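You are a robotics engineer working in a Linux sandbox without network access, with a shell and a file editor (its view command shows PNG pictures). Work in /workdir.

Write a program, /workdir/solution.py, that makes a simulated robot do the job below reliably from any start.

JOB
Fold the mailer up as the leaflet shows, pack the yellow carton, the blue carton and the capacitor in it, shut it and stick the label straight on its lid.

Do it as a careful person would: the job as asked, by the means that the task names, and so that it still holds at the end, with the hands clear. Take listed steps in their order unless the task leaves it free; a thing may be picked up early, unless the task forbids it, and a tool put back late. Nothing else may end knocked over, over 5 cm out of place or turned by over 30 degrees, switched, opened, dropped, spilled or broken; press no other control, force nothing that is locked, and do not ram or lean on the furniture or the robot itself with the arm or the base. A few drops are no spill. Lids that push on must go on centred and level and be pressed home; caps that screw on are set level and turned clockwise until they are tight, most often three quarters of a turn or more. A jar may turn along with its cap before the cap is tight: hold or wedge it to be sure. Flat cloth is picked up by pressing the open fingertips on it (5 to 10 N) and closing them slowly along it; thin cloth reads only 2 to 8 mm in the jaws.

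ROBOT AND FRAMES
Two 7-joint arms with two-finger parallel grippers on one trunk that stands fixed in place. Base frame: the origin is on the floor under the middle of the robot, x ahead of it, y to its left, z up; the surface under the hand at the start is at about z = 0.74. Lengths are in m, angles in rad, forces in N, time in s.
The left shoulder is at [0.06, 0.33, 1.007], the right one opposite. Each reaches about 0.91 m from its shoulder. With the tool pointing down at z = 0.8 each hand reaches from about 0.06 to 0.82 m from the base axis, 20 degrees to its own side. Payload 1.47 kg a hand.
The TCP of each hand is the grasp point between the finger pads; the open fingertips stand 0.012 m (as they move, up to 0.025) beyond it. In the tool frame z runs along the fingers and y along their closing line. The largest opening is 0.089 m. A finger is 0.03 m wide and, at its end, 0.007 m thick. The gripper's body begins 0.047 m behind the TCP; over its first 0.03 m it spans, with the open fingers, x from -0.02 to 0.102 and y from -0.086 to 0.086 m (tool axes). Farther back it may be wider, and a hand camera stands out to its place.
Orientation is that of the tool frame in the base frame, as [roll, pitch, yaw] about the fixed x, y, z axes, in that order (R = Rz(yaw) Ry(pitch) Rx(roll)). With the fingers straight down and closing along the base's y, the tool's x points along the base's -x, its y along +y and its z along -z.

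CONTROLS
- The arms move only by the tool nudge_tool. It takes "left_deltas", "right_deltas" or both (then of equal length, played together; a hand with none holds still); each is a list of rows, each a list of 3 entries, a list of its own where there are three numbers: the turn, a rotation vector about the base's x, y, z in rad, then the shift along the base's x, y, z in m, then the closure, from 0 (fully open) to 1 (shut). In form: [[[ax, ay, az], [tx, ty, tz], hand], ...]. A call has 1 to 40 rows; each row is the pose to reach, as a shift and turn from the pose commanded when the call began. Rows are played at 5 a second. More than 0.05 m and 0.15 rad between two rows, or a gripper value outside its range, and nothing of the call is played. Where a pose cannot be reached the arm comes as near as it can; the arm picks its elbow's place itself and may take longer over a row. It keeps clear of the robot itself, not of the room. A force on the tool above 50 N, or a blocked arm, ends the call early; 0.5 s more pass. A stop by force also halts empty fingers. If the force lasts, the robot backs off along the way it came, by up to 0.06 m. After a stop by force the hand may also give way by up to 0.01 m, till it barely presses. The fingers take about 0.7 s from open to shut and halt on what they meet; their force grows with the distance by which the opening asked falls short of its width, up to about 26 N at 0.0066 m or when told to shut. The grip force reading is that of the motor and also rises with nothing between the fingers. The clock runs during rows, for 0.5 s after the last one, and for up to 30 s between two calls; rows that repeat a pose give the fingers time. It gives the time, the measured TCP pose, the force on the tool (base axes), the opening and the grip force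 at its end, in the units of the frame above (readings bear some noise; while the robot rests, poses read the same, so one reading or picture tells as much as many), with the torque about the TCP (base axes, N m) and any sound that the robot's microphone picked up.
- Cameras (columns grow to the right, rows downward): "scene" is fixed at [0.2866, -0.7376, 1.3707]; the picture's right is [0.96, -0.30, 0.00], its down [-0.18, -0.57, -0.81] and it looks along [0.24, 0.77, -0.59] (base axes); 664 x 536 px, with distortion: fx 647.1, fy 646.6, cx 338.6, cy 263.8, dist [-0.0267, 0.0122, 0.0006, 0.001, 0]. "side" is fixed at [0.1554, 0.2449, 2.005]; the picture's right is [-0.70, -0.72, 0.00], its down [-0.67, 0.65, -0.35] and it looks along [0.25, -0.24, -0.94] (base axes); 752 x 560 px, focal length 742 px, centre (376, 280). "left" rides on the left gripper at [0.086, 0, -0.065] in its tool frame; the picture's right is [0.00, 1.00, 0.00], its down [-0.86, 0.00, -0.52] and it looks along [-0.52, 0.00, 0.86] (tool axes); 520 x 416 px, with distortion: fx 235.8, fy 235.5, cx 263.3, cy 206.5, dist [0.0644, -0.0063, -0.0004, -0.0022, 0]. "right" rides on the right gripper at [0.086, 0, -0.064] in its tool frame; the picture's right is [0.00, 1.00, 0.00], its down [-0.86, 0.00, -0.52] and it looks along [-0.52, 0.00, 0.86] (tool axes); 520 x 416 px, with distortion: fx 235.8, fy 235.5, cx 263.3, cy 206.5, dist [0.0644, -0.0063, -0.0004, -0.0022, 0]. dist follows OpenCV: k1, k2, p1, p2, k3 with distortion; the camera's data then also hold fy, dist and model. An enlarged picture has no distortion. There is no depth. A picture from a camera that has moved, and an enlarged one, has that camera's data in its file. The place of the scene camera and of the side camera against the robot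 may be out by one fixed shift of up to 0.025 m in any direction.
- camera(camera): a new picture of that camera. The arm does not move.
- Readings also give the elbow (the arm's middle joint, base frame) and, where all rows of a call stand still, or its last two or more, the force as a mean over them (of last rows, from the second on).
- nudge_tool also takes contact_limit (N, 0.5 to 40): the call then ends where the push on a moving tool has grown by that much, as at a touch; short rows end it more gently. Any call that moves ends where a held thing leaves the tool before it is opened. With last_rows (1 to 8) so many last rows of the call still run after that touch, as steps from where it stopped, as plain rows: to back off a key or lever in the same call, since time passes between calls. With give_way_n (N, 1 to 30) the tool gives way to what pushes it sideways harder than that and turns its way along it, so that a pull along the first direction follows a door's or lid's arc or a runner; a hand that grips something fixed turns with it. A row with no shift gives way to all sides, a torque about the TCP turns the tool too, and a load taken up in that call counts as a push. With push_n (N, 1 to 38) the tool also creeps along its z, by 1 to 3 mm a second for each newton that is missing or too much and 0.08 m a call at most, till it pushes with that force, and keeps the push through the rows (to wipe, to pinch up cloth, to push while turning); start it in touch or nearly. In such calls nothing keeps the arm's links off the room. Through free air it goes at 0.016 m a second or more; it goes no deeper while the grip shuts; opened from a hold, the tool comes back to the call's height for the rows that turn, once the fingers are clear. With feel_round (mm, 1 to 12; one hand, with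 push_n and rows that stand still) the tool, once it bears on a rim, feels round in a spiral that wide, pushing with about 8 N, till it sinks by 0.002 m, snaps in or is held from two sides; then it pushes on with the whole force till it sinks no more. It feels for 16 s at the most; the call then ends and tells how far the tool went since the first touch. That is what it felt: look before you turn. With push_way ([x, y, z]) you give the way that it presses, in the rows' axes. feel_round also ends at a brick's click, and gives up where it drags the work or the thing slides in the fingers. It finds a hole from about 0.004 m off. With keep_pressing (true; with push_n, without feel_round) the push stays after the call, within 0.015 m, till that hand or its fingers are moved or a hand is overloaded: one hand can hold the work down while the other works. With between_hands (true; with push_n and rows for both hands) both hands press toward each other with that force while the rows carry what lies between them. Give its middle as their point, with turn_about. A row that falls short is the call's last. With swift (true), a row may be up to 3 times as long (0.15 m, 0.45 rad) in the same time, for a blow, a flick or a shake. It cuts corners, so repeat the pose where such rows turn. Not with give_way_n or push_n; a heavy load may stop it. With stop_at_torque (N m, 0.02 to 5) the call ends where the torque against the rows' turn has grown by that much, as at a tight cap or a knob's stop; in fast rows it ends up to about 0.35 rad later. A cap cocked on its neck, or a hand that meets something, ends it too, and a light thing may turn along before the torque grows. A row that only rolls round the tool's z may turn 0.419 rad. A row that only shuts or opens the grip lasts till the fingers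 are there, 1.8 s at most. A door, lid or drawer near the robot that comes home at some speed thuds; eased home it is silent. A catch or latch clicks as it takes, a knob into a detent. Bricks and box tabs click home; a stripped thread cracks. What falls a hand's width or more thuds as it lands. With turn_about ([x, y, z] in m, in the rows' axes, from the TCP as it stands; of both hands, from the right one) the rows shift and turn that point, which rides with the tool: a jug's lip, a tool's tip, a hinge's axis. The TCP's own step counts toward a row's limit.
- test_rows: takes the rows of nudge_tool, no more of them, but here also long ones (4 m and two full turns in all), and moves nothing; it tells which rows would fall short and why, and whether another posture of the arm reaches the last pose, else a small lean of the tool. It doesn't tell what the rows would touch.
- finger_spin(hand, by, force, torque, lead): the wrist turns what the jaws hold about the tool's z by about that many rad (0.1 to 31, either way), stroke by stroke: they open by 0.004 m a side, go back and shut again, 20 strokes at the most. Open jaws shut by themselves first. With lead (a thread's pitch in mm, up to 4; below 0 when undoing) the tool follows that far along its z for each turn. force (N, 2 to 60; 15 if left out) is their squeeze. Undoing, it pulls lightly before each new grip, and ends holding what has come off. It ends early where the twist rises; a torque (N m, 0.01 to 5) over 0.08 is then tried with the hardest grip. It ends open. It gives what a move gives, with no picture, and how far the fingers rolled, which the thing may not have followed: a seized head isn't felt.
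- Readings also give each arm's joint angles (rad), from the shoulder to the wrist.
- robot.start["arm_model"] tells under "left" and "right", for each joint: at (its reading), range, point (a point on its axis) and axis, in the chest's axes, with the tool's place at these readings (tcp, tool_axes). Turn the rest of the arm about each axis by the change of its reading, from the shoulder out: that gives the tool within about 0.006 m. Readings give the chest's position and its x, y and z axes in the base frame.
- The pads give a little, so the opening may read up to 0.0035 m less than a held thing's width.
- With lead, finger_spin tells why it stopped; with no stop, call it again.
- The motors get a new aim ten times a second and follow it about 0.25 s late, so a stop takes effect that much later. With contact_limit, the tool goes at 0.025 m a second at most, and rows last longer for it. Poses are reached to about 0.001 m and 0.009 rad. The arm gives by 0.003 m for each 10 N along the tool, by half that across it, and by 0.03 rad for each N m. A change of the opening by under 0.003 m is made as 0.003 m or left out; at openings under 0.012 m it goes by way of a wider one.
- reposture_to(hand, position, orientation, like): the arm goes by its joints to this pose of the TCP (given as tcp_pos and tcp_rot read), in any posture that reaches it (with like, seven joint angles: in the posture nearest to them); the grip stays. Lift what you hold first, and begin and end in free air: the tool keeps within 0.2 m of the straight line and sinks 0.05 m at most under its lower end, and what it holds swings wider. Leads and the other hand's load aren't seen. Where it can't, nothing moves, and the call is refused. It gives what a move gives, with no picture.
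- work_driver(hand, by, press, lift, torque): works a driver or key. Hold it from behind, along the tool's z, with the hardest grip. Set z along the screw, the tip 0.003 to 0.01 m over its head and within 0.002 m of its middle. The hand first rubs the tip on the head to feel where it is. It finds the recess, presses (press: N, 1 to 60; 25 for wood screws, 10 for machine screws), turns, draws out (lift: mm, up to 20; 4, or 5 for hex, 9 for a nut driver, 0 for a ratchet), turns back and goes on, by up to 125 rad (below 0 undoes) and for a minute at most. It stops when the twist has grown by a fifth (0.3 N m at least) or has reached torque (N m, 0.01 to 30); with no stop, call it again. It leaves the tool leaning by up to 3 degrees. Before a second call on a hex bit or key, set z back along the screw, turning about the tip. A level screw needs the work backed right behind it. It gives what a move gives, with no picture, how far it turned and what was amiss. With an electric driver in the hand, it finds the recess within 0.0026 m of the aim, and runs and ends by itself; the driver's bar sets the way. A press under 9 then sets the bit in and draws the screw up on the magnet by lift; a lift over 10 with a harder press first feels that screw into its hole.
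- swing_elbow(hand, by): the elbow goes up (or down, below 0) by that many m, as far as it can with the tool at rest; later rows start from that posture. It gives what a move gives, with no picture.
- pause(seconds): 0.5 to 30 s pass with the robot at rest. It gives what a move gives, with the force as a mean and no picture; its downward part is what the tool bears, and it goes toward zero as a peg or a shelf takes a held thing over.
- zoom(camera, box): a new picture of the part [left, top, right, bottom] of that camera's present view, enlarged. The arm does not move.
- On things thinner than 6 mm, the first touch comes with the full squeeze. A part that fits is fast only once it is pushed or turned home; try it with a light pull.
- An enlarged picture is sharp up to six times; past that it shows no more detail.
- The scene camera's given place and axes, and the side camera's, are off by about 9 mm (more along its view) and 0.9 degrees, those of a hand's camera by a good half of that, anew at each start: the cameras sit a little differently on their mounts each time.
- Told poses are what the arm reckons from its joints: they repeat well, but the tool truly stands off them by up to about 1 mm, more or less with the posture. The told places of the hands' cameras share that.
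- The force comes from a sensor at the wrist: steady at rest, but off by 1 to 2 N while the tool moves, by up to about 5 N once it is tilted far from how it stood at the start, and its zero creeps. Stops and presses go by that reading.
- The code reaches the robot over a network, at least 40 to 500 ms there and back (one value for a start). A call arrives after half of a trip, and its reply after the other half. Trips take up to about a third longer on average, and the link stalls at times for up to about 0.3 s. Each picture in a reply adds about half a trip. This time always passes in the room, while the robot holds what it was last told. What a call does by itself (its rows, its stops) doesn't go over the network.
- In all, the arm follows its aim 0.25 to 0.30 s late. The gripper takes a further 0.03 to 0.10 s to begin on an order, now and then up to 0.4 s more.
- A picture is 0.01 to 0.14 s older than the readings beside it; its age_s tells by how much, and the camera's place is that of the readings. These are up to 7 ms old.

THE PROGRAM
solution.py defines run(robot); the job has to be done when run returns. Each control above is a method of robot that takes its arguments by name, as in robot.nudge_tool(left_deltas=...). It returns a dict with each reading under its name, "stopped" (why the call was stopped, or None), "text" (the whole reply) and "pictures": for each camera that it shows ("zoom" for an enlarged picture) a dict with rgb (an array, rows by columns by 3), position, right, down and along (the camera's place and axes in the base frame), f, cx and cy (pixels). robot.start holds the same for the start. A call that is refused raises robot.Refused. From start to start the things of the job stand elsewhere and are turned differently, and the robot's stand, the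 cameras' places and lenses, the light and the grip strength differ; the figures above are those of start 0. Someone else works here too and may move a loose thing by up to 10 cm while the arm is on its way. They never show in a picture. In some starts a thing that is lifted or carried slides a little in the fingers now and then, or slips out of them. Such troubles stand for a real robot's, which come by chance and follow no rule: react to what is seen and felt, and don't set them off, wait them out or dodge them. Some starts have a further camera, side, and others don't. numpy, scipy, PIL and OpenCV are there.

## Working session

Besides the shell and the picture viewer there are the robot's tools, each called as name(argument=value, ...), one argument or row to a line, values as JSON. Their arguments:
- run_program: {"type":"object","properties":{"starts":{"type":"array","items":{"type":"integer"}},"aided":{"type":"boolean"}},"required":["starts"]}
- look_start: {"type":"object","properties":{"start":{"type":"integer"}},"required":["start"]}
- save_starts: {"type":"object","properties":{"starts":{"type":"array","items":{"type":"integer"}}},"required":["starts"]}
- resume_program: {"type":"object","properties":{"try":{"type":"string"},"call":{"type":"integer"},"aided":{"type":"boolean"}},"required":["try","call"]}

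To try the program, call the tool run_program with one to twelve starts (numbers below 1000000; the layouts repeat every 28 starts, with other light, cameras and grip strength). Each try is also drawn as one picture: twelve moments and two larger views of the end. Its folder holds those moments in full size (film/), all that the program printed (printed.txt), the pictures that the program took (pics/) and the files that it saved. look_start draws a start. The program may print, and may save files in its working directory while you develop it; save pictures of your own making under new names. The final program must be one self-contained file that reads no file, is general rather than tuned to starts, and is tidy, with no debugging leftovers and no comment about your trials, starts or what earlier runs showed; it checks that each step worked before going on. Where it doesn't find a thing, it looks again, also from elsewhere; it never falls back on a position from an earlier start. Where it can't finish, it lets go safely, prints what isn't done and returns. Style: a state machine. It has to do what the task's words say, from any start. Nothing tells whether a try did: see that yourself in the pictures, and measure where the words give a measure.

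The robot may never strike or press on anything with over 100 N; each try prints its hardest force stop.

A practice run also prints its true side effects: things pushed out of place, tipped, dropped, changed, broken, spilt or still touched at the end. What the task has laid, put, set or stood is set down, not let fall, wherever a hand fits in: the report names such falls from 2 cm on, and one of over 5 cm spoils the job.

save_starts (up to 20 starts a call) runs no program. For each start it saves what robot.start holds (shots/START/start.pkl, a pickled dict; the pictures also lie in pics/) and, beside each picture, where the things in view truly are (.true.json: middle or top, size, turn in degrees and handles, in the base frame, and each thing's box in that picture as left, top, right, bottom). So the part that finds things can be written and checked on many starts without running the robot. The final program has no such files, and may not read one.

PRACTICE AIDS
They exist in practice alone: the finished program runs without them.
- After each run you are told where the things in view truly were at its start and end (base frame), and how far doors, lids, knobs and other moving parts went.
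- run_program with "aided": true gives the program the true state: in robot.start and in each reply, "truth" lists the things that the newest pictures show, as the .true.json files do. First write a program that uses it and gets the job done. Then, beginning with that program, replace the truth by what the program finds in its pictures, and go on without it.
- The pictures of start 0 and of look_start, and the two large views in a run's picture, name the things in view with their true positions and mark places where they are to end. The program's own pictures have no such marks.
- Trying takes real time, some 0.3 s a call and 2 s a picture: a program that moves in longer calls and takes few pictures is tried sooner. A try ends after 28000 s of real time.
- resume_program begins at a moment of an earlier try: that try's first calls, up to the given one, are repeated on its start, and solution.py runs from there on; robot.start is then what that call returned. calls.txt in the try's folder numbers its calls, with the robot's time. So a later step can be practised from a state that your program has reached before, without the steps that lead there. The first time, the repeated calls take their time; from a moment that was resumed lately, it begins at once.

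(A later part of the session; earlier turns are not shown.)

```bash
cd /workdir && wc -l dev/*.py
```

```text
    13 dev/build.py
    89 dev/dbg.py
   474 dev/exp_back.py
   422 dev/exp_ears.py
   556 dev/exp_label.py
   558 dev/exp_lid.py
   418 dev/exp_walls.py
   156 dev/folds.py
   145 dev/harness.py
   736 dev/job.py
    17 dev/joints.py
    37 dev/kin.py
    33 dev/lib0.py
   108 dev/lib1.py
    32 dev/margins.py
   111 dev/model.py
    14 dev/mont.py
   285 dev/motion.py
    22 dev/offline.py
    21 dev/ops.py
     7 dev/pics.py
     6 dev/places.py
   206 dev/plan.py
    25 dev/regress.py
    31 dev/show.py
   187 dev/steps.py
    18 dev/vis.py
   372 dev/vision.py
  5099 total
```

```bash
cd /workdir && cat dev/motion.py dev/model.py
```

```text
import re

import cv2
import numpy as np
from scipy.spatial.transform import Rotation

# Lengths are in mm and angles in degrees; metres and radians appear only at the robot's interface.
HANDS = ('left', 'right')
SIDES = {'left': -1, 'right': 1}
OTHER = {'left': 'right', 'right': 'left'}
TABLE_Z = 740.0
FULL_GAP = 89.0
UP = np.array([0.0, 0.0, 1.0])
LEFT_TOOL, TOUCHED = 'left the tool', 'as much as was asked'


def sin(a):
    return np.sin(np.radians(a))


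def cos(a):
    return np.cos(np.radians(a))


def wrap(a):
    return (a + 180.0) % 360.0 - 180.0


def unit(v):
    v = np.asarray(v, float)
    return v / np.linalg.norm(v)


def turn(vector):
    """Rotation matrix of a rotation vector in degrees."""
    return cv2.Rodrigues(np.radians(np.asarray(vector, float)))[0]


def yaw_matrix(a):
    return np.array([[cos(a), -sin(a), 0.0], [sin(a), cos(a), 0.0], [0.0, 0.0, 1.0]])


def tip_reach(gap):
    """How far the fingertips stand beyond the TCP at this opening."""
    return np.sqrt(55.0 ** 2 - (gap / 2 - 9.0) ** 2) - 29.9


def spin_and_lean(axes, near):
    """Splits a hand's orientation into its lean and the spin that lies closest to `near`."""
    back = -axes[:, 2]
    lean = back[:2] / max(np.hypot(*back[:2]), 1e-9) * np.degrees(np.arccos(np.clip(back[2], -1, 1)))
    level = turn([lean[1], -lean[0], 0]) @ axes
    return near + wrap(np.degrees(np.arctan2(level[1, 0], level[0, 0])) - near), lean


class Pose:
    """A hand's pose: where its working point is, how it is turned and how far it is open.

    spin is the bearing of the hand's camera and is not wrapped, so that it also tells which way
    round the wrist has to roll. lean is the tilt of the hand's body, as a horizontal vector.
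    point is the working point in tool axes, from the middle between the fingertips.
    """

    def __init__(self, at, spin, lean=(0, 0), gap=0.0, point=(0, 0, 0)):
        self.at = np.array(at, float)
        self.spin = float(spin)
        self.lean = np.array(lean, float)
        self.gap = float(gap)
        self.point = np.array(point, float)

    @property
    def axes(self):
        return turn([-self.lean[1], self.lean[0], 0]) @ yaw_matrix(self.spin) @ np.diag([1.0, -1.0, -1.0])

    @property
    def tcp(self):
        return self.at - self.axes @ (self.point + UP * tip_reach(self.gap))

    def but(self, **changes):
        return Pose(**{**vars(self), **changes})

    def moved(self, shift):
        return self.but(at=self.at + shift)

    def about(self, point):
        """The same pose, described by another working point."""
        return self.but(at=self.at + self.axes @ (np.asarray(point) - self.point), point=point)

    def turned(self, vector, centre):
        """The pose swung by a rotation vector round a point."""
        spin, lean = spin_and_lean(turn(vector) @ self.axes, self.spin)
        return self.but(at=centre + turn(vector) @ (self.at - centre), spin=spin, lean=lean)

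    def toward(self, other, share):
        return Pose(**{k: v + (getattr(other, k) - v) * share for k, v in vars(self).items()})


class Frame:
    """A frame that lies on the table."""

    def __init__(self, x, y, yaw, z=TABLE_Z):
        self.origin = np.array([x, y, z], float)
        self.yaw = float(yaw)
        self.axes = yaw_matrix(yaw)

    def world(self, p):
        return self.origin + np.asarray(p, float) @ self.axes.T

    def local(self, p):
        return (np.asarray(p, float) - self.origin) @ self.axes

    def pose(self, at, spin, lean=(0, 0), gap=0.0, point=(0, 0, 0)):
        return Pose(self.world(at), spin + self.yaw, self.axes[:2, :2] @ lean, gap, point)


class Setback(Exception):
    """A step has not gone as it should. `redo` names an earlier state to go back to."""

    def __init__(self, reason, redo=None):
        super().__init__(reason)
        self.redo = redo


def check(condition, complaint, redo=None):
    if not condition:
        raise Setback(complaint, redo)


def shoulder(hand):
    return np.array([60.0, -330.0 * SIDES[hand], 1007.0])


def heading(hand, point):
    way = point - shoulder(hand)
    return np.degrees(np.arctan2(way[..., 1], way[..., 0]))


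def overreach(hand, tip, pointing):
    """By how much a fingertip's place and direction lie beyond what the arm reaches with ease."""
    wrist = tip - 271 * pointing - shoulder(hand)
    along = (wrist * pointing).sum(-1)
    across = np.sqrt(np.maximum((wrist ** 2).sum(-1) - along ** 2, 0))
    return np.maximum(np.hypot(along, across - 76) - 622, 0)


def within_reach(hand, pose):
    """The pose, drawn toward the shoulder if the arm would be stretched there."""
    tip = pose.about((0, 0, 0)).at
    inward = unit((shoulder(hand) - tip) * [1, 1, 0])
    return pose.moved(inward * 1.3 * overreach(hand, tip - 15 * inward, pose.axes[:, 2]))


def easy_spin(hand, spin, at, limit=150.0):
    """The spin nearest to this one that keeps the wrist's roll away from its stops."""
    middle = heading(hand, at)
    return float(np.clip(spin, middle - limit, middle + limit))


class Arms:
    """Moves the two hands through lists of poses and keeps the latest readings."""

    def __init__(self, robot):
        self.robot = robot
        self.reply = robot.start
        self.aim, self.bearing, self.clicks = {}, {}, 0
        for hand in HANDS:
            self.aim[hand] = self.measured(hand)

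    def gap(self, hand):
        return 1000 * self.reply[hand + '_finger_gap']

    def force(self, hand):
        return np.array(self.reply.get(hand + '_mean force', self.reply[hand + '_force']))

    def measured(self, hand):
        axes = Rotation.from_euler('xyz', self.reply[hand + '_tcp_rot']).as_matrix()
        tcp = 1000 * np.array(self.reply[hand + '_tcp_pos'])
        near = heading(hand, tcp) - SIDES[hand] * np.degrees(self.reply[hand + '_joint angles'][6])
        gap = np.clip(self.gap(hand), 0, FULL_GAP)
        return Pose(tcp + axes[:, 2] * tip_reach(gap), *spin_and_lean(axes, near), gap)

    def resync(self, hand):
        """Take the measured pose as the commanded one, keeping the opening that was asked for."""
        old, now = self.aim[hand], self.measured(hand)
        tip = now.tcp + now.axes[:, 2] * tip_reach(old.gap)
        self.aim[hand] = now.but(at=tip, gap=old.gap).about(old.point)

    def awkward(self, hand, elbow):
        """Whether the shoulder has wound itself up, or the elbow is not on the side that is wanted."""
        swing, raised, twist = np.degrees(self.reply[hand + '_joint angles'][:3])
        return max(abs(swing - 20), abs(twist)) > 105 or elbow != 0 and elbow * sin(raised) * sin(twist) < 0.3

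    def reposture(self, hand, pose, elbow=0):
        """Go to a pose with the elbow up (0), out to the side (1) or in toward the chest (-1)."""
        way, s = heading(hand, pose.at), SIDES[hand]
        like = [s * way + 70 * elbow, -15 - 25 * abs(elbow), -55 * elbow, 124, -32 * elbow, 77, s * (way - pose.spin) + 28 * elbow]
        try:
            self.reply = self.robot.reposture_to(hand=hand, position=(pose.tcp / 1000).tolist(), like=np.radians(like).tolist(),
                                                 orientation=Rotation.from_matrix(pose.axes).as_euler('xyz').tolist())
        except self.robot.Refused:
            return
        self.resync(hand)

    def rows(self, paths, step, swing):
        here = {hand: self.aim[hand] for hand in paths}
        rows = {hand: [] for hand in paths}
        for k in range(max(map(len, paths.values()))):
            goal = {hand: path[min(k, len(path) - 1)] for hand, path in paths.items()}
            count = 1
            for hand, b in goal.items():
                a = here[hand] = here[hand].about(b.point)
                angle = abs(b.spin - a.spin) + np.linalg.norm(b.lean - a.lean)
                way = np.linalg.norm(b.at - a.at) + np.radians(angle) * np.linalg.norm(b.tcp - b.at)
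                only_rolls = np.linalg.norm(b.tcp - a.tcp) + np.linalg.norm(b.lean - a.lean) < 1e-3
                count = max(count, abs(b.spin - a.spin) / 23 if only_rolls else max(way / step, angle / swing))
            count = int(np.ceil(count - 1e-6))
            for hand, b in goal.items():
                rows[hand] += [here[hand].toward(b, (i + 1) / count) for i in range(count)]
            here = goal
        return rows

    def deltas(self, hand, poses):
        start = self.aim[hand]
        return [[Rotation.from_matrix(p.axes @ start.axes.T).as_rotvec().tolist(),
                 ((p.tcp - start.tcp) / 1000).tolist(), float(np.clip(1 - p.gap / FULL_GAP, 0, 1))] for p in poses]

    def attempt(self, paths, step=36.0, swing=8.0, dwell=1, **options):
        """Play a list of poses for each hand named. Gives the reason of a stop and the rows that are left."""
        rows = self.rows(paths, step, swing)
        count = max(map(len, rows.values()))
        for k in range(0, count + dwell, 40):
            part = {hand: (r + r[-1:] * dwell)[k:k + 40] for hand, r in rows.items()}
            self.reply = self.robot.nudge_tool(**{h + '_deltas': self.deltas(h, r) for h, r in part.items()}, **options)
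            self.aim.update({hand: r[-1] for hand, r in part.items()})
            self.clicks += self.reply['text'].count('click')
            stop = self.reply['stopped'] or ' '.join(re.findall(r'.*short by.*', self.reply['text']))
            if stop:
                row = re.search(r'row (\d+)', stop)
                done = min(k + (int(row.group(1)) if row else 1), count) - 1
                self.aim.update({hand: r[done] for hand, r in rows.items()})
                for hand in HANDS:
                    if hand + ' hand' in stop or self.reply['stopped'] and (hand in paths or LEFT_TOOL not in stop):
                        self.resync(hand)
                return stop, {hand: r[done + (not self.reply['stopped']):] for hand, r in rows.items()}
        return None, {}

    def move(self, paths, carrying=False, leeway=6.0, **options):
        """Move each hand named to a pose or through a list of poses. Tells whether a touch has ended the move.

        Any other stop is a setback, but for card that slips off an empty hand, or a row that is short by under `leeway`.
        """
        paths = {hand: path if isinstance(path, list) else [path] for hand, path in paths.items()}
        for _ in range(16):
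            stop, paths = self.attempt(paths, **options)
            if not stop or TOUCHED in stop:
                return bool(stop)
            if self.reply['stopped'] and (carrying or LEFT_TOOL not in stop):
                self.bearing.clear()
                break
            if any(max(1000 * float(way), 60 * float(angle)) > leeway
                   for way, angle in re.findall(r'short by ([\d.]+) m and ([\d.]+) rad', stop)):
                break
            if not all(paths.values()):
                return False
        raise Setback(stop)

    def can_reach(self, hand, poses):
        return 'short' not in self.robot.test_rows(**{hand + '_deltas': self.deltas(hand, poses)})['text']

    def bear(self, hand, force):
        """Press straight down and keep pressing. The shift makes up for the arm's sideways give."""
        shift = unit((shoulder(hand) - self.aim[hand].at) * [1, 1, 0]) * 0.3 * force
        self.move({hand: self.aim[hand].moved(shift)}, step=1.2, dwell=6,
                  push_n=force, push_way=[0, 0, -1], keep_pressing=True)
        self.bearing[hand] = shift, force

    def ease(self, hand):
        """Take the pressure off without dragging what lies under the hand."""
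        if hand in self.bearing:
            shift, force = self.bearing.pop(hand)
            self.move({hand: self.aim[hand].moved(UP * 0.65 * force - shift)}, step=6)
            self.resync(hand)

    def wait(self, seconds):
        self.reply = self.robot.pause(seconds=seconds)


# ---------------------------------------------------------------- the mailer
# Its frame: u along the base's long side, v from the front wall to the lid, z up.
CARD = 3.0
HALF_U, HALF_V, WALL = 85.8, 51.6, 59.0
EAR_U, WING_U, LID, TUCK = 82.4, 74.7, 99.8, 52.6


def both_halves(half):
    return half + [(-u, v) for u, v in reversed(half)]


def make_panels():
    """name: (parent, a point of the crease, the way the panel lies from it, its flat outline)"""
    ear = [(82.4, 54.6), (125.6, 54.7), (129.9, 58.9), (129.9, 92.7), (105.3, 107.0), (82.4, 108.5)]
    wing = [(74.7, 112.8), (82.0, 113.9), (92.8, 118.3), (106.6, 129.8), (117.6, 144.2), (124.8, 155.7),
            (125.0, 186.0), (74.7, 204.0)]
    tuck = [(70.1, 210.2), (70.1, 242.6), (67.6, 250.6), (64.1, 256.2), (57.0, 261.0), (49.9, 262.8)]
    panels = {
        'base': (None, (0, 0), (0, 1), both_halves([(85.8, -51.6), (85.8, 51.6)])),
        'front': ('base', (0, -51.6), (0, -1), both_halves([(83.0, -110.6), (83.0, -51.6)])),
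        'back': ('base', (0, 51.6), (0, 1), both_halves([(83.0, 51.6), (83.0, 110.4)])),
        'lid': ('back', (0, 110.4), (0, 1), both_halves([(75.3, 110.4), (75.3, 210.2)])),
        'tuck': ('lid', (0, 210.2), (0, 1), both_halves(tuck))}
    for side, s in SIDES.items():
        for name, parent, u, outline in (
                ('front ear', 'front', EAR_U, [(a, -b) for a, b in ear]),
                ('back ear', 'back', EAR_U, ear),
                ('wing', 'lid', WING_U, wing),
                ('outer', 'base', HALF_U, [(85.8, -53.1), (144.9, -53.1), (144.9, 53.1), (85.8, 53.1)]),
                ('top', side + ' outer', 144.9, [(144.9, -49.1), (151.4, -48.8), (151.4, 48.8), (144.9, 49.1)]),
                ('inner', side + ' top', 151.4, [(151.4, -48.8), (208.9, -46.0), (208.9, 46.0), (151.4, 48.8)])):
            panels[f'{side} {name}'] = (parent, (s * u, 0), (s, 0), [(s * a, b) for a, b in outline])
    return panels


def prism(outline, height):
    return np.array([(u, v, z) for z in (0.0, height) for u, v in outline])


def rectangle(length, width, u=0.0, v=0.0):
    return [(u + a * length / 2, v + b * width / 2) for a, b in ((1, 1), (-1, 1), (-1, -1), (1, -1))]


PANELS = make_panels()
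SLABS = {name: prism(panel[3], CARD) for name, panel in PANELS.items()}


def panel_placements(angles):
    """For each panel, the turn and shift that take its points from the flat blank to these folds."""
    placed = {'base': (np.eye(3), np.zeros(3))}
    for name, (parent, crease, way, _) in PANELS.items():
        if parent:
            crease = np.array([*crease, CARD / 2])
            fold = turn(angles.get(name, 0.0) * np.array([way[1], -way[0], 0.0]))
            axes, shift = placed[parent]
            placed[name] = axes @ fold, shift + axes @ (crease - fold @ crease)
    return placed


class Mailer:
    """Where the mailer lies and how far each of its creases is folded."""

    def __init__(self, frame, angles=()):
        self.frame = frame
        self.angles = {name: 0.0 for name in PANELS if name != 'base'}
        self.angles.update(angles)

    def folded(self, changes):
        return Mailer(self.frame, {**self.angles, **changes})

    def place(self, panel, flat):
        """A point of the flat blank, in the mailer's frame as it is folded now."""
        axes, shift = panel_placements(self.angles)[panel]
        return np.asarray(flat, float) @ axes.T + shift

    def inward(self, panel):
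        """The way a panel moves when it is folded further."""
        return panel_placements(self.angles)[panel][0][:, 2]

    def springy(self):
        """The creases that may sag or creep: of what has left the table and is not held by a rolled side."""
        if self.angles['left outer'] > 80:
            return ['lid', 'tuck', 'left wing', 'right wing']
        raised = []
        for name, (parent, *_) in PANELS.items():
            if parent in raised or name in ('front', 'back') and self.angles[name] > 8:
                raised.append(name)
        return raised

    def solids(self):
        return [self.frame.world(SLABS[name] @ axes.T + shift)
                for name, (axes, shift) in panel_placements(self.angles).items()]


# ---------------------------------------------------------------- the other things
ITEMS = {'yellow carton': (58.0, 36.0, 18.0), 'blue carton': (40.0, 40.0, 17.0), 'capacitor': (47.0, 30.0, 19.0)}
LABEL, LABEL_HEIGHT = rectangle(50.0, 68.0), 75.5
FEEDER = rectangle(120.0, 118.0, 0.0, 48.0)
PACK_LEAN = 10.0


class Item:
    """A cuboid; its size is the extent along its frame's axes."""

    def __init__(self, frame, size):
        self.frame, self.size = frame, size

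    def solids(self):
        return [self.frame.world(prism(rectangle(*self.size[:2]), self.size[2]))]
```

```bash
cd /workdir && sed -n 1,380p dev/job.py
```

```text
# ---------------------------------------------------------------- the job
FLOOR = Frame(0, 0, 0)
# Each state: what it achieves, the method that does it, and that method's arguments.
STATES = {
    'survey': ('find the things on the table', 'survey'),
    'align': ('lay the blank out in front of the robot', 'align'),
    'crease': ('raise the front and the back wall off the table', 'start_creases'),
    'lid': ('raise the lid off the table', 'raise_lid'),
    'back': ('fold the back wall up', 'fold_back'),
    'front': ('fold the front wall up', 'fold_front'),
    'right ears': ('fold the right ears in', 'fold_ears', 'right'),
    'left ears': ('fold the left ears in', 'fold_ears', 'left'),
    'left side': ('raise the left side', 'raise_side', 'left'),
    'left lock': ('roll the left side wall in', 'roll_side', 'left'),
    'right side': ('raise the right side', 'raise_side', 'right'),
    'right lock': ('roll the right side wall in', 'roll_side', 'right'),
    'yellow': ('pack the yellow carton', 'pack', 'yellow carton', -47.5),
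    'blue': ('pack the blue carton', 'pack', 'blue carton', 45.0),
    'capacitor': ('pack the capacitor', 'pack', 'capacitor', -2.0),
    'right wing': ('fold the right wing in', 'fold_wing', 'right'),
    'left wing': ('fold the left wing in', 'fold_wing', 'left'),
    'tuck': ('fold the tuck flap in', 'fold_tuck'),
    'shut': ('shut the lid', 'shut_lid'),
    'peel': ('take the label off its feeder', 'peel_label'),
    'stick': ('stick the label straight on the lid', 'stick_label'),
    'smooth': ('press the label down', 'smooth_label')}
TRIES = 6
# How far from the mailer's middle the items may reach without meeting a wing or the tuck flap.
ROOM_INSIDE = 71.0, 46.0


class Job:
    def __init__(self, robot):
        self.robot = robot
        self.arms = Arms(robot)
        self.eyes = Eyes(robot, self.arms)
        self.place = Frame(470, 0, -90)
        self.mailer = self.table = self.label = self.hold = None
        self.items, self.working, self.unsure = {}, (), False

    def run(self, state='survey'):
        order, failures = list(STATES), dict.fromkeys(STATES, 0)
        while state:
            try:
                self.enter(state)
                state = dict(zip(order, order[1:])).get(state)
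            except (Setback, self.robot.Refused) as trouble:
                print(f'{state}: {trouble}')
                failures[state] += 1
                self.withdraw()
                if failures[state] >= TRIES:
                    print('Not done:', '; '.join(STATES[name][0] for name in order[order.index(state):]))
                    return
                state = getattr(trouble, 'redo', None) or state
        print('The mailer is folded, packed, shut and labelled.')

    def enter(self, state):
        _, method, *arguments = STATES[state]
        if self.unsure and state != 'survey':
            self.look({name: self.mailer.angles[name] for name in self.working})
        self.working, self.unsure = (), False
        getattr(self, method)(*arguments)

    # ------------------------------------------------------------ getting about
    def resting(self, hand, spin, gap=0.0):
        at = self.place.world((SIDES[hand] * 230, -80, 260))
        return Pose(at, easy_spin(hand, spin, at), gap=gap)

    def travel(self, paths, elbow=0, **options):
        """From free air to the given poses, by way of the resting places.

        There the wrists roll, an arm takes the posture that its work needs, and an idle hand waits.
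        """
        arms, ways = self.arms, {}
        for hand, now in arms.aim.items():
            if hand not in paths and now.at[2] > TABLE_Z + 200 and np.linalg.norm(now.at - self.resting(hand, now.spin).at) > 40:
                ways[hand] = [self.resting(hand, now.spin)]
        for hand, path in paths.items():
            ready = self.resting(hand, path[0].spin, path[0].gap)
            side = 1 if SIDES[hand] * (path[-1].spin - heading(hand, path[-1].at)) > 122 else elbow
            if arms.awkward(hand, side):
                arms.move({**ways, **{h: self.resting(h, arms.aim[h].spin, paths[h][0].gap) for h in paths}})
                arms.reposture(hand, ready, side)
        for hand, path in paths.items():
            ways[hand] = [self.resting(hand, pose.spin, path[0].gap) for pose in (arms.aim[hand], path[0])] + path
        arms.move(ways, **options)

    def view_from(self, poses):
        self.travel({hand: [within_reach(hand, pose)] for hand, pose in poses.items()}, leeway=60)

    def rest(self, *hands):
        self.arms.move({hand: self.resting(hand, self.arms.aim[hand].spin) for hand in hands})

    def rise(self, hand):
        pose = self.arms.aim[hand]
        self.arms.move({hand: within_reach(hand, pose.moved(UP * max(TABLE_Z + 240 - pose.at[2], 0)))}, leeway=40)

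    def along(self, u, v, z):
        return self.mailer.frame.axes @ (u, v, z)

    def back_out(self, hand):
        """Let go of whatever is between the fingers, draw them out lengthwise and go up."""
        arms = self.arms
        arms.ease(hand)
        pose = arms.aim[hand]
        if arms.gap(hand) > pose.gap + 1.2:
            pose = pose.but(gap=min(arms.gap(hand) + (10 if arms.gap(hand) > 20 else 30), FULL_GAP))
            arms.move({hand: pose})
        if pose.at[2] < TABLE_Z + 230:
            arms.move({hand: pose.moved(-45 * pose.axes[:, 2])}, leeway=20)
            self.rise(hand)
        self.rest(hand)

    def withdraw(self):
        """Take both hands away from the work after a setback, the holding one last."""
        for hand in sorted(HANDS, key=lambda h: bool(self.hold) and h == self.hold[0]):
            for _ in range(3):
                try:
                    self.back_out(hand)
                    break
                except (Setback, self.robot.Refused):
                    self.arms.resync(hand)
        self.hold, self.unsure = None, True

    # ------------------------------------------------------------ holding the mailer
    def release(self):
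        if self.hold:
            self.back_out(self.hold[0])
            self.hold = None

    def pin(self, hand, pose, force):
        self.travel({hand: [pose.moved(UP * 110), pose.moved(UP * 30), pose.moved(UP * 1.5)]})
        self.arms.bear(hand, force)

    def hold_side_panel(self):
        if self.hold != ('right', 'panel'):
            self.release()
            self.hold = 'right', 'panel'
            self.pin('right', pin_pose(self.mailer, 165, 0, AWAY, (15, 0)), 26)

    def hold_rim(self):
        if self.hold != ('right', 'rim'):
            if self.astray():
                self.hold_wall('right', 'side')
            self.release()
            self.hold = 'right', 'rim'
            self.pin('right', rim_pose(self.mailer), 11)
            self.look()

    def astray(self):
        frame = self.mailer.frame
        return np.linalg.norm(frame.origin - self.place.origin) > 35 or abs(wrap(frame.yaw - self.place.yaw)) > 10

    def hold_wall(self, hand, wall):
        """Grip the front or a side wall, draw the mailer back to its place if it has strayed, and press it down."""
        if self.hold == (hand, wall):
            return
        self.release()
        arms, self.hold = self.arms, (hand, wall)
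        pose = wall_pose(self.mailer, hand, wall)
        above = pose.moved(-40 * pose.axes[:, 2])
        self.travel({hand: [within_reach(hand, above.moved(UP * 90)), above, pose]})
        arms.move({hand: pose.but(gap=0)})
        check(abs(arms.gap(hand) - (10.5 if wall == 'side' else 3.5)) < 2.5, f'the fingers are not on the {wall} wall')
        if self.astray():
            self.mailer = Mailer(self.place, self.mailer.angles)
            arms.move({hand: wall_pose(self.mailer, hand, wall).but(gap=0)}, step=8, swing=3)
        arms.bear(hand, 12)
        self.assume({'front': 88})
        self.look(facing=wall == 'front')

    # ------------------------------------------------------------ looking
    def station(self, hand, target, distance, facing):
        s = SIDES[hand]
        tilt, spin = ((s * 8, -20), FACING[hand] - s * 28) if facing else ((s * 38, -12), OUTWARD[hand])
        return self.eyes.aimed(hand, target, self.place.axes[:2, :2] @ tilt, distance, spin + self.place.yaw)

    def look(self, expected=(), slack=4.0, facing=False):
        """Measure the mailer with the free hands' cameras. `expected` guesses at folds that have changed."""
        expected = dict(expected)
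        guess = self.mailer.folded(expected)
        hands = [hand for hand in HANDS if not self.hold or hand != self.hold[0]]
        for slack, give in ((slack, 3.0), (30.0, 15.0), (6.0, 8.0), (30.0, 15.0), (6.0, 8.0)):
            flat = guess.angles['back'] < 60
            target = guess.frame.world(MIDDLE if flat else (0, 15, 50))
            self.view_from({hand: self.station(hand, target, 400 if flat else 345, facing) for hand in hands})
            views = [self.eyes.shoot(hand, guess.solids(), 15 + 5 * slack) for hand in hands]
            creases = {**dict.fromkeys(guess.springy(), give), **dict.fromkeys(expected, 30.0)}
            seen, fit = fit_mailer(views, guess, slack, creases)
            if slack > 20:
                guess = Mailer(seen.frame, guess.angles)
            elif fit.support > 0.5:
                self.mailer = seen
                return seen.angles
        raise Setback('the mailer does not look as it should')

    def assume(self, angles):
        self.mailer = self.mailer.folded(angles)

    def overview(self, stations):
        views = []
        for x, y, z, lean in stations:
            self.arms.move({hand: FLOOR.pose((x, -s * y, z), s * 180, (lean, 0)) for hand, s in SIDES.items()})
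            views += [self.eyes.shoot(hand) for hand in HANDS]
        return views

    def look_at_label(self):
        for distance in (210, 340, 210):
            at = self.label.frame.origin
            spin = heading('right', at) - 60
            self.view_from({'right': self.eyes.aimed('right', at, (-8, -8), distance, spin, FULL_GAP)})
            views = [self.eyes.shoot('right', self.label.solids(), 0.45 * distance)]
            label, fit = fit_item(views, 'label', find_label(views)[1], 8)
            if fit.support > 0.6:
                moved, self.label = np.linalg.norm(label.frame.origin - at), label
                if distance == 210 and moved < 45:
                    return
        raise Setback('the label is not to be seen on its feeder')

    def survey(self):
        for hand, s in SIDES.items():
            self.arms.reposture(hand, FLOOR.pose((380, -s * 200, 350), s * 180, gap=FULL_GAP))
        views = []
        for stations in (((340, 200, 350, 6), (560, 200, 330, -10)), ((420, 330, 380, 0), (520, 110, 380, -8))):
            views += self.overview(stations)
            found = [find_blank(views), find_label(views)] + [find_item(views, name, IN_REACH) for name in ITEMS]
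            if min(score for score, _ in found) > 0.35:
                break
        else:
            raise Setback('not all the things of the job are to be seen')
        self.mailer, self.label, *items = (thing for _, thing in found)
        self.view_from({hand: self.eyes.aimed(hand, self.mailer.frame.world(MIDDLE), (-12, -36 * s), 440, -90 * s)
                        for hand, s in SIDES.items()})
        views += [self.eyes.shoot(hand, self.mailer.solids(), 50) for hand in HANDS]
        self.mailer, self.eyes.errors, fit = calibrate(views, self.mailer)
        check(fit.support > 0.75, 'the pictures of the blank disagree')
        for view in views:
            view.correct(self.eyes.errors[view.hand])
        self.items = {name: fit_item(views[:-2], name, item, 8)[0] for name, item in zip(ITEMS, items)}
        self.look_at_label()
        things = [self.mailer, *self.items.values()]
        nearest = min([self.mailer.frame.world(MIDDLE)[0]] + [item.frame.origin[0] for item in self.items.values()])
        clutter = find_clutter(views[:-2], [solid for thing in things for solid in thing.solids()])
        self.table = Table(find_table_edge(views[:-2], nearest - 15), clutter, self.label)
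        self.place = self.table.work_place(self.mailer, list(self.items.values()))

    def search(self, name, hand):
        """Look for an item from high up, at first round where it was, then all over the table."""
        at = self.items[name].frame.origin
        for target, radius in ((at, 190), (self.place.world((SIDES[hand] * 220, 100, 0)), 900)):
            views = []
            for tilt, spin in (((-18, 0), -130), ((-5, 22), 90)):
                self.view_from({hand: self.eyes.aimed(hand, target, np.multiply(tilt, (1, -SIDES[hand])), 370, -spin * SIDES[hand])})
                views.append(self.eyes.shoot(hand))
            score, item = find_item(views, name, IN_REACH & (np.linalg.norm(GRID - at[:2], axis=2) < radius))
            if score > 0.35:
                self.items[name] = fit_item(views, name, item, 8)[0]
                return
        raise Setback(f'the {name} is not to be seen')

    # ------------------------------------------------------------ moving items
    def others(self, name):
        return [item for other, item in self.items.items() if other != name]

    def tall_room(self):
        return distance_to(cells_of([s[:, :2] for s in self.mailer.solids() if s[:, 2].max() > TABLE_Z + 40], (0, 0, 0)))

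    def fetch(self, name, for_packing, shallow=False):
        """Take hold of an item. Gives the hand, and whether the item can go into the mailer like that."""
        hands = HANDS
        for _ in range(5):
            believed = self.items[name]
            grasps = {h: self.table.grasp(h, believed, self.others(name), self.tall_room(), for_packing) for h in hands}
            hand = min(grasps, key=lambda h: grasps[h][0])
            (_, pose, packable), hands = grasps[hand], [hand]
            self.travel({hand: [within_reach(hand, pose.moved(UP * 235)), pose.moved(UP * 80)]}, leeway=25)
            self.items[name], fit = fit_item([self.eyes.shoot(hand, believed.solids(), 45)], name, believed, 8)
            shift, swing = np.split(np.subtract(frame_values(self.items[name].frame), frame_values(believed.frame)), [2])
            if fit.support > 0.35 and np.linalg.norm(shift) < 14 and abs(swing) < 15:
                break
            self.rise(hand)
            if fit.support <= 0.35:
                self.search(name, hand)
        else:
            raise Setback(f'the {name} is not where it is expected')
        width, pose = pose.gap - 16, pose.turned(UP * swing, pose.at).moved([*shift, 2.5 * shallow])
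        self.arms.move({hand: pose.moved(UP * 32)}, step=18)
        check(not self.arms.move({hand: pose}, step=5, contact_limit=8), f'a finger has met something at the {name}')
        self.arms.move({hand: pose.but(gap=width - 7)})
        check(abs(self.arms.gap(hand) - width + 1) < 4, f'the {name} is not between the fingers')
        return hand, packable

    def put_down(self, name, hand, goal, way_in=()):
        """Carry the item low over the table, along `way_in` if there is one, and set it down. If stopped, put it back."""
        arms, item, start, width = self.arms, self.items[name], self.arms.aim[hand], self.arms.gap(hand)
        lifted = start.moved(UP * 27)
        way = [lifted, *self.table.carry_way(hand, lifted, [*way_in, goal][0], self.tall_room()), *way_in]
        try:
            arms.move({hand: way}, carrying=True, step=24)
            check(abs(arms.gap(hand) - width) < 4, f'the {name} has slipped')
            arms.move({hand: goal}, step=5, contact_limit=5)
            check(arms.aim[hand].at[2] < goal.at[2] + 12, f'something is in the way of the {name}')
        except Setback:
            if abs(arms.gap(hand) - width) < 4:
                passed = np.argmin([np.linalg.norm(pose.at - arms.aim[hand].at) for pose in way])
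                arms.move({hand: way[passed::-1]}, carrying=True, step=24)
                arms.move({hand: start}, step=5, contact_limit=5)
            raise
        finally:
            end = arms.aim[hand]
            self.items[name] = self.lying(name, *end.at[:2], item.frame.yaw + end.spin - start.spin)
        arms.move({hand: end.but(gap=width + 6)})
        arms.move({hand: arms.aim[hand].moved(UP * 32)}, step=12)

    def lying(self, name, x, y, yaw):
        on_card = lookup(cells_of([solid[:, :2] for solid in self.mailer.solids()], (0, 0, 0)), np.array([x, y]))
        return Item(Frame(x, y, yaw, TABLE_Z + CARD * on_card), ITEMS[name])

    def set_aside(self, name, hand, taken, near):
        pose = self.arms.aim[hand]
        spot = self.table.parking_place(hand, taken, self.others(name), near)
        down = pose.but(at=np.r_[spot[:2], TABLE_Z + pose.at[2] - self.items[name].frame.origin[2] + 0.5])
        self.put_down(name, hand, down)
        self.rise(hand)

    def put_in(self, name, u):
        """Carry an item over a side wall and set it down on the mailer's floor."""
        hand, packable = self.fetch(name, True, shallow=abs(u) < 23)
        s, frame, pose = SIDES[hand], self.mailer.frame, self.arms.aim[hand]
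        if not packable:
            self.set_aside(name, hand, cells_of([rectangle(360, 260, 0, 30)], frame_values(frame)), frame.world((s * 250, 0, 0)))
            raise Setback(f'the {name} has to be taken anew')
        lean, height = np.linalg.norm(pose.lean), pose.at[2] - self.items[name].frame.origin[2]

        def carry(u, v, z):
            return frame.pose((u, v, height + z), FACING[hand], (0, -lean), pose.gap)

        v = 0.7 * lean - 10
        self.put_down(name, hand, carry(u, v, CARD + 0.5),
                      [carry(s * 175, v - 12, 27), carry(s * 150, v - 8, 80), carry(u, v, 80), carry(u, v, 68)])
        return hand

    def reach_in(self, hand, path, **options):
        """Take the shut fingers into the mailer and along a path of points in its frame."""
        poses = [self.mailer.frame.pose(at, FACING[hand], (0, -6 - max(at[1], 0))) for at in path]
        if self.arms.aim[hand].at[2] > TABLE_Z + 100:
            self.travel({hand: [poses[0].moved(self.along(0, -25, 180))]})
        self.arms.move({hand: poses[0].moved(UP * 28)}, step=15)
        check(not self.arms.move({hand: poses[0]}, step=5, contact_limit=6), 'there is no room for the fingers in the mailer')
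        self.arms.move({hand: poses}, step=6, **options)
        self.arms.resync(hand)
        self.arms.move({hand: poses[-1].moved(UP * 30)}, step=15)

    def shift_item(self, name, hand, goal):
        """Push an item toward a side wall, which also squares it. Any other way, draw it by its top."""
        frame, item = self.mailer.frame, self.items[name]
        corners = frame.local(item.solids()[0])
        (u, v, _), way = corners.mean(0), np.sign(goal)
        if abs(goal) > 23 and way * (goal - u) > -2 and np.abs(corners[:, 1]).max() < ROOM_INSIDE[1]:
            start, end = u - way * (np.ptp(corners[:, 0]) / 2 + 14), goal - way * (min(item.size[:2]) / 2 + 6.5)
            self.reach_in(hand, [(a, np.clip(v - 2, -20, 6), 14) for a in (start, end, end - 5 * way)])
        else:
            top, v, near = CARD + item.size[2] + 4, 0.0, np.clip(v, -20, 6) - v
            self.reach_in(hand, [(u, corners[:, 1].mean() + near, top)] * 6 + [(goal, near, top)], push_n=3, push_way=[0, 0, -1])
        self.items[name] = self.lying(name, *frame.world((goal, v, 0))[:2], item.frame.yaw)

    def look_inside(self, name, hand):
        """Measure an item that is believed to lie in the mailer. Gives its corners in the mailer's frame."""
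        frame, item = self.mailer.frame, self.items[name]
        if self.arms.aim[hand].at[2] < TABLE_Z + 200:
            self.arms.move({hand: self.arms.aim[hand].moved(self.along(0, -15, 60))})
            self.rise(hand)
        self.view_from({hand: self.eyes.aimed(hand, frame.world((0, -8, 10)), self.along(SIDES[hand] * 8, -5, 0)[:2], 330,
                                              OUTWARD[hand] + frame.yaw, FULL_GAP)})
        views = [self.eyes.shoot(hand, self.mailer.solids()[:1], 70)]
        self.items[name], fit = fit_item(views, name, item, 8)
        if fit.support < 0.3:
            self.search(name, hand)
```

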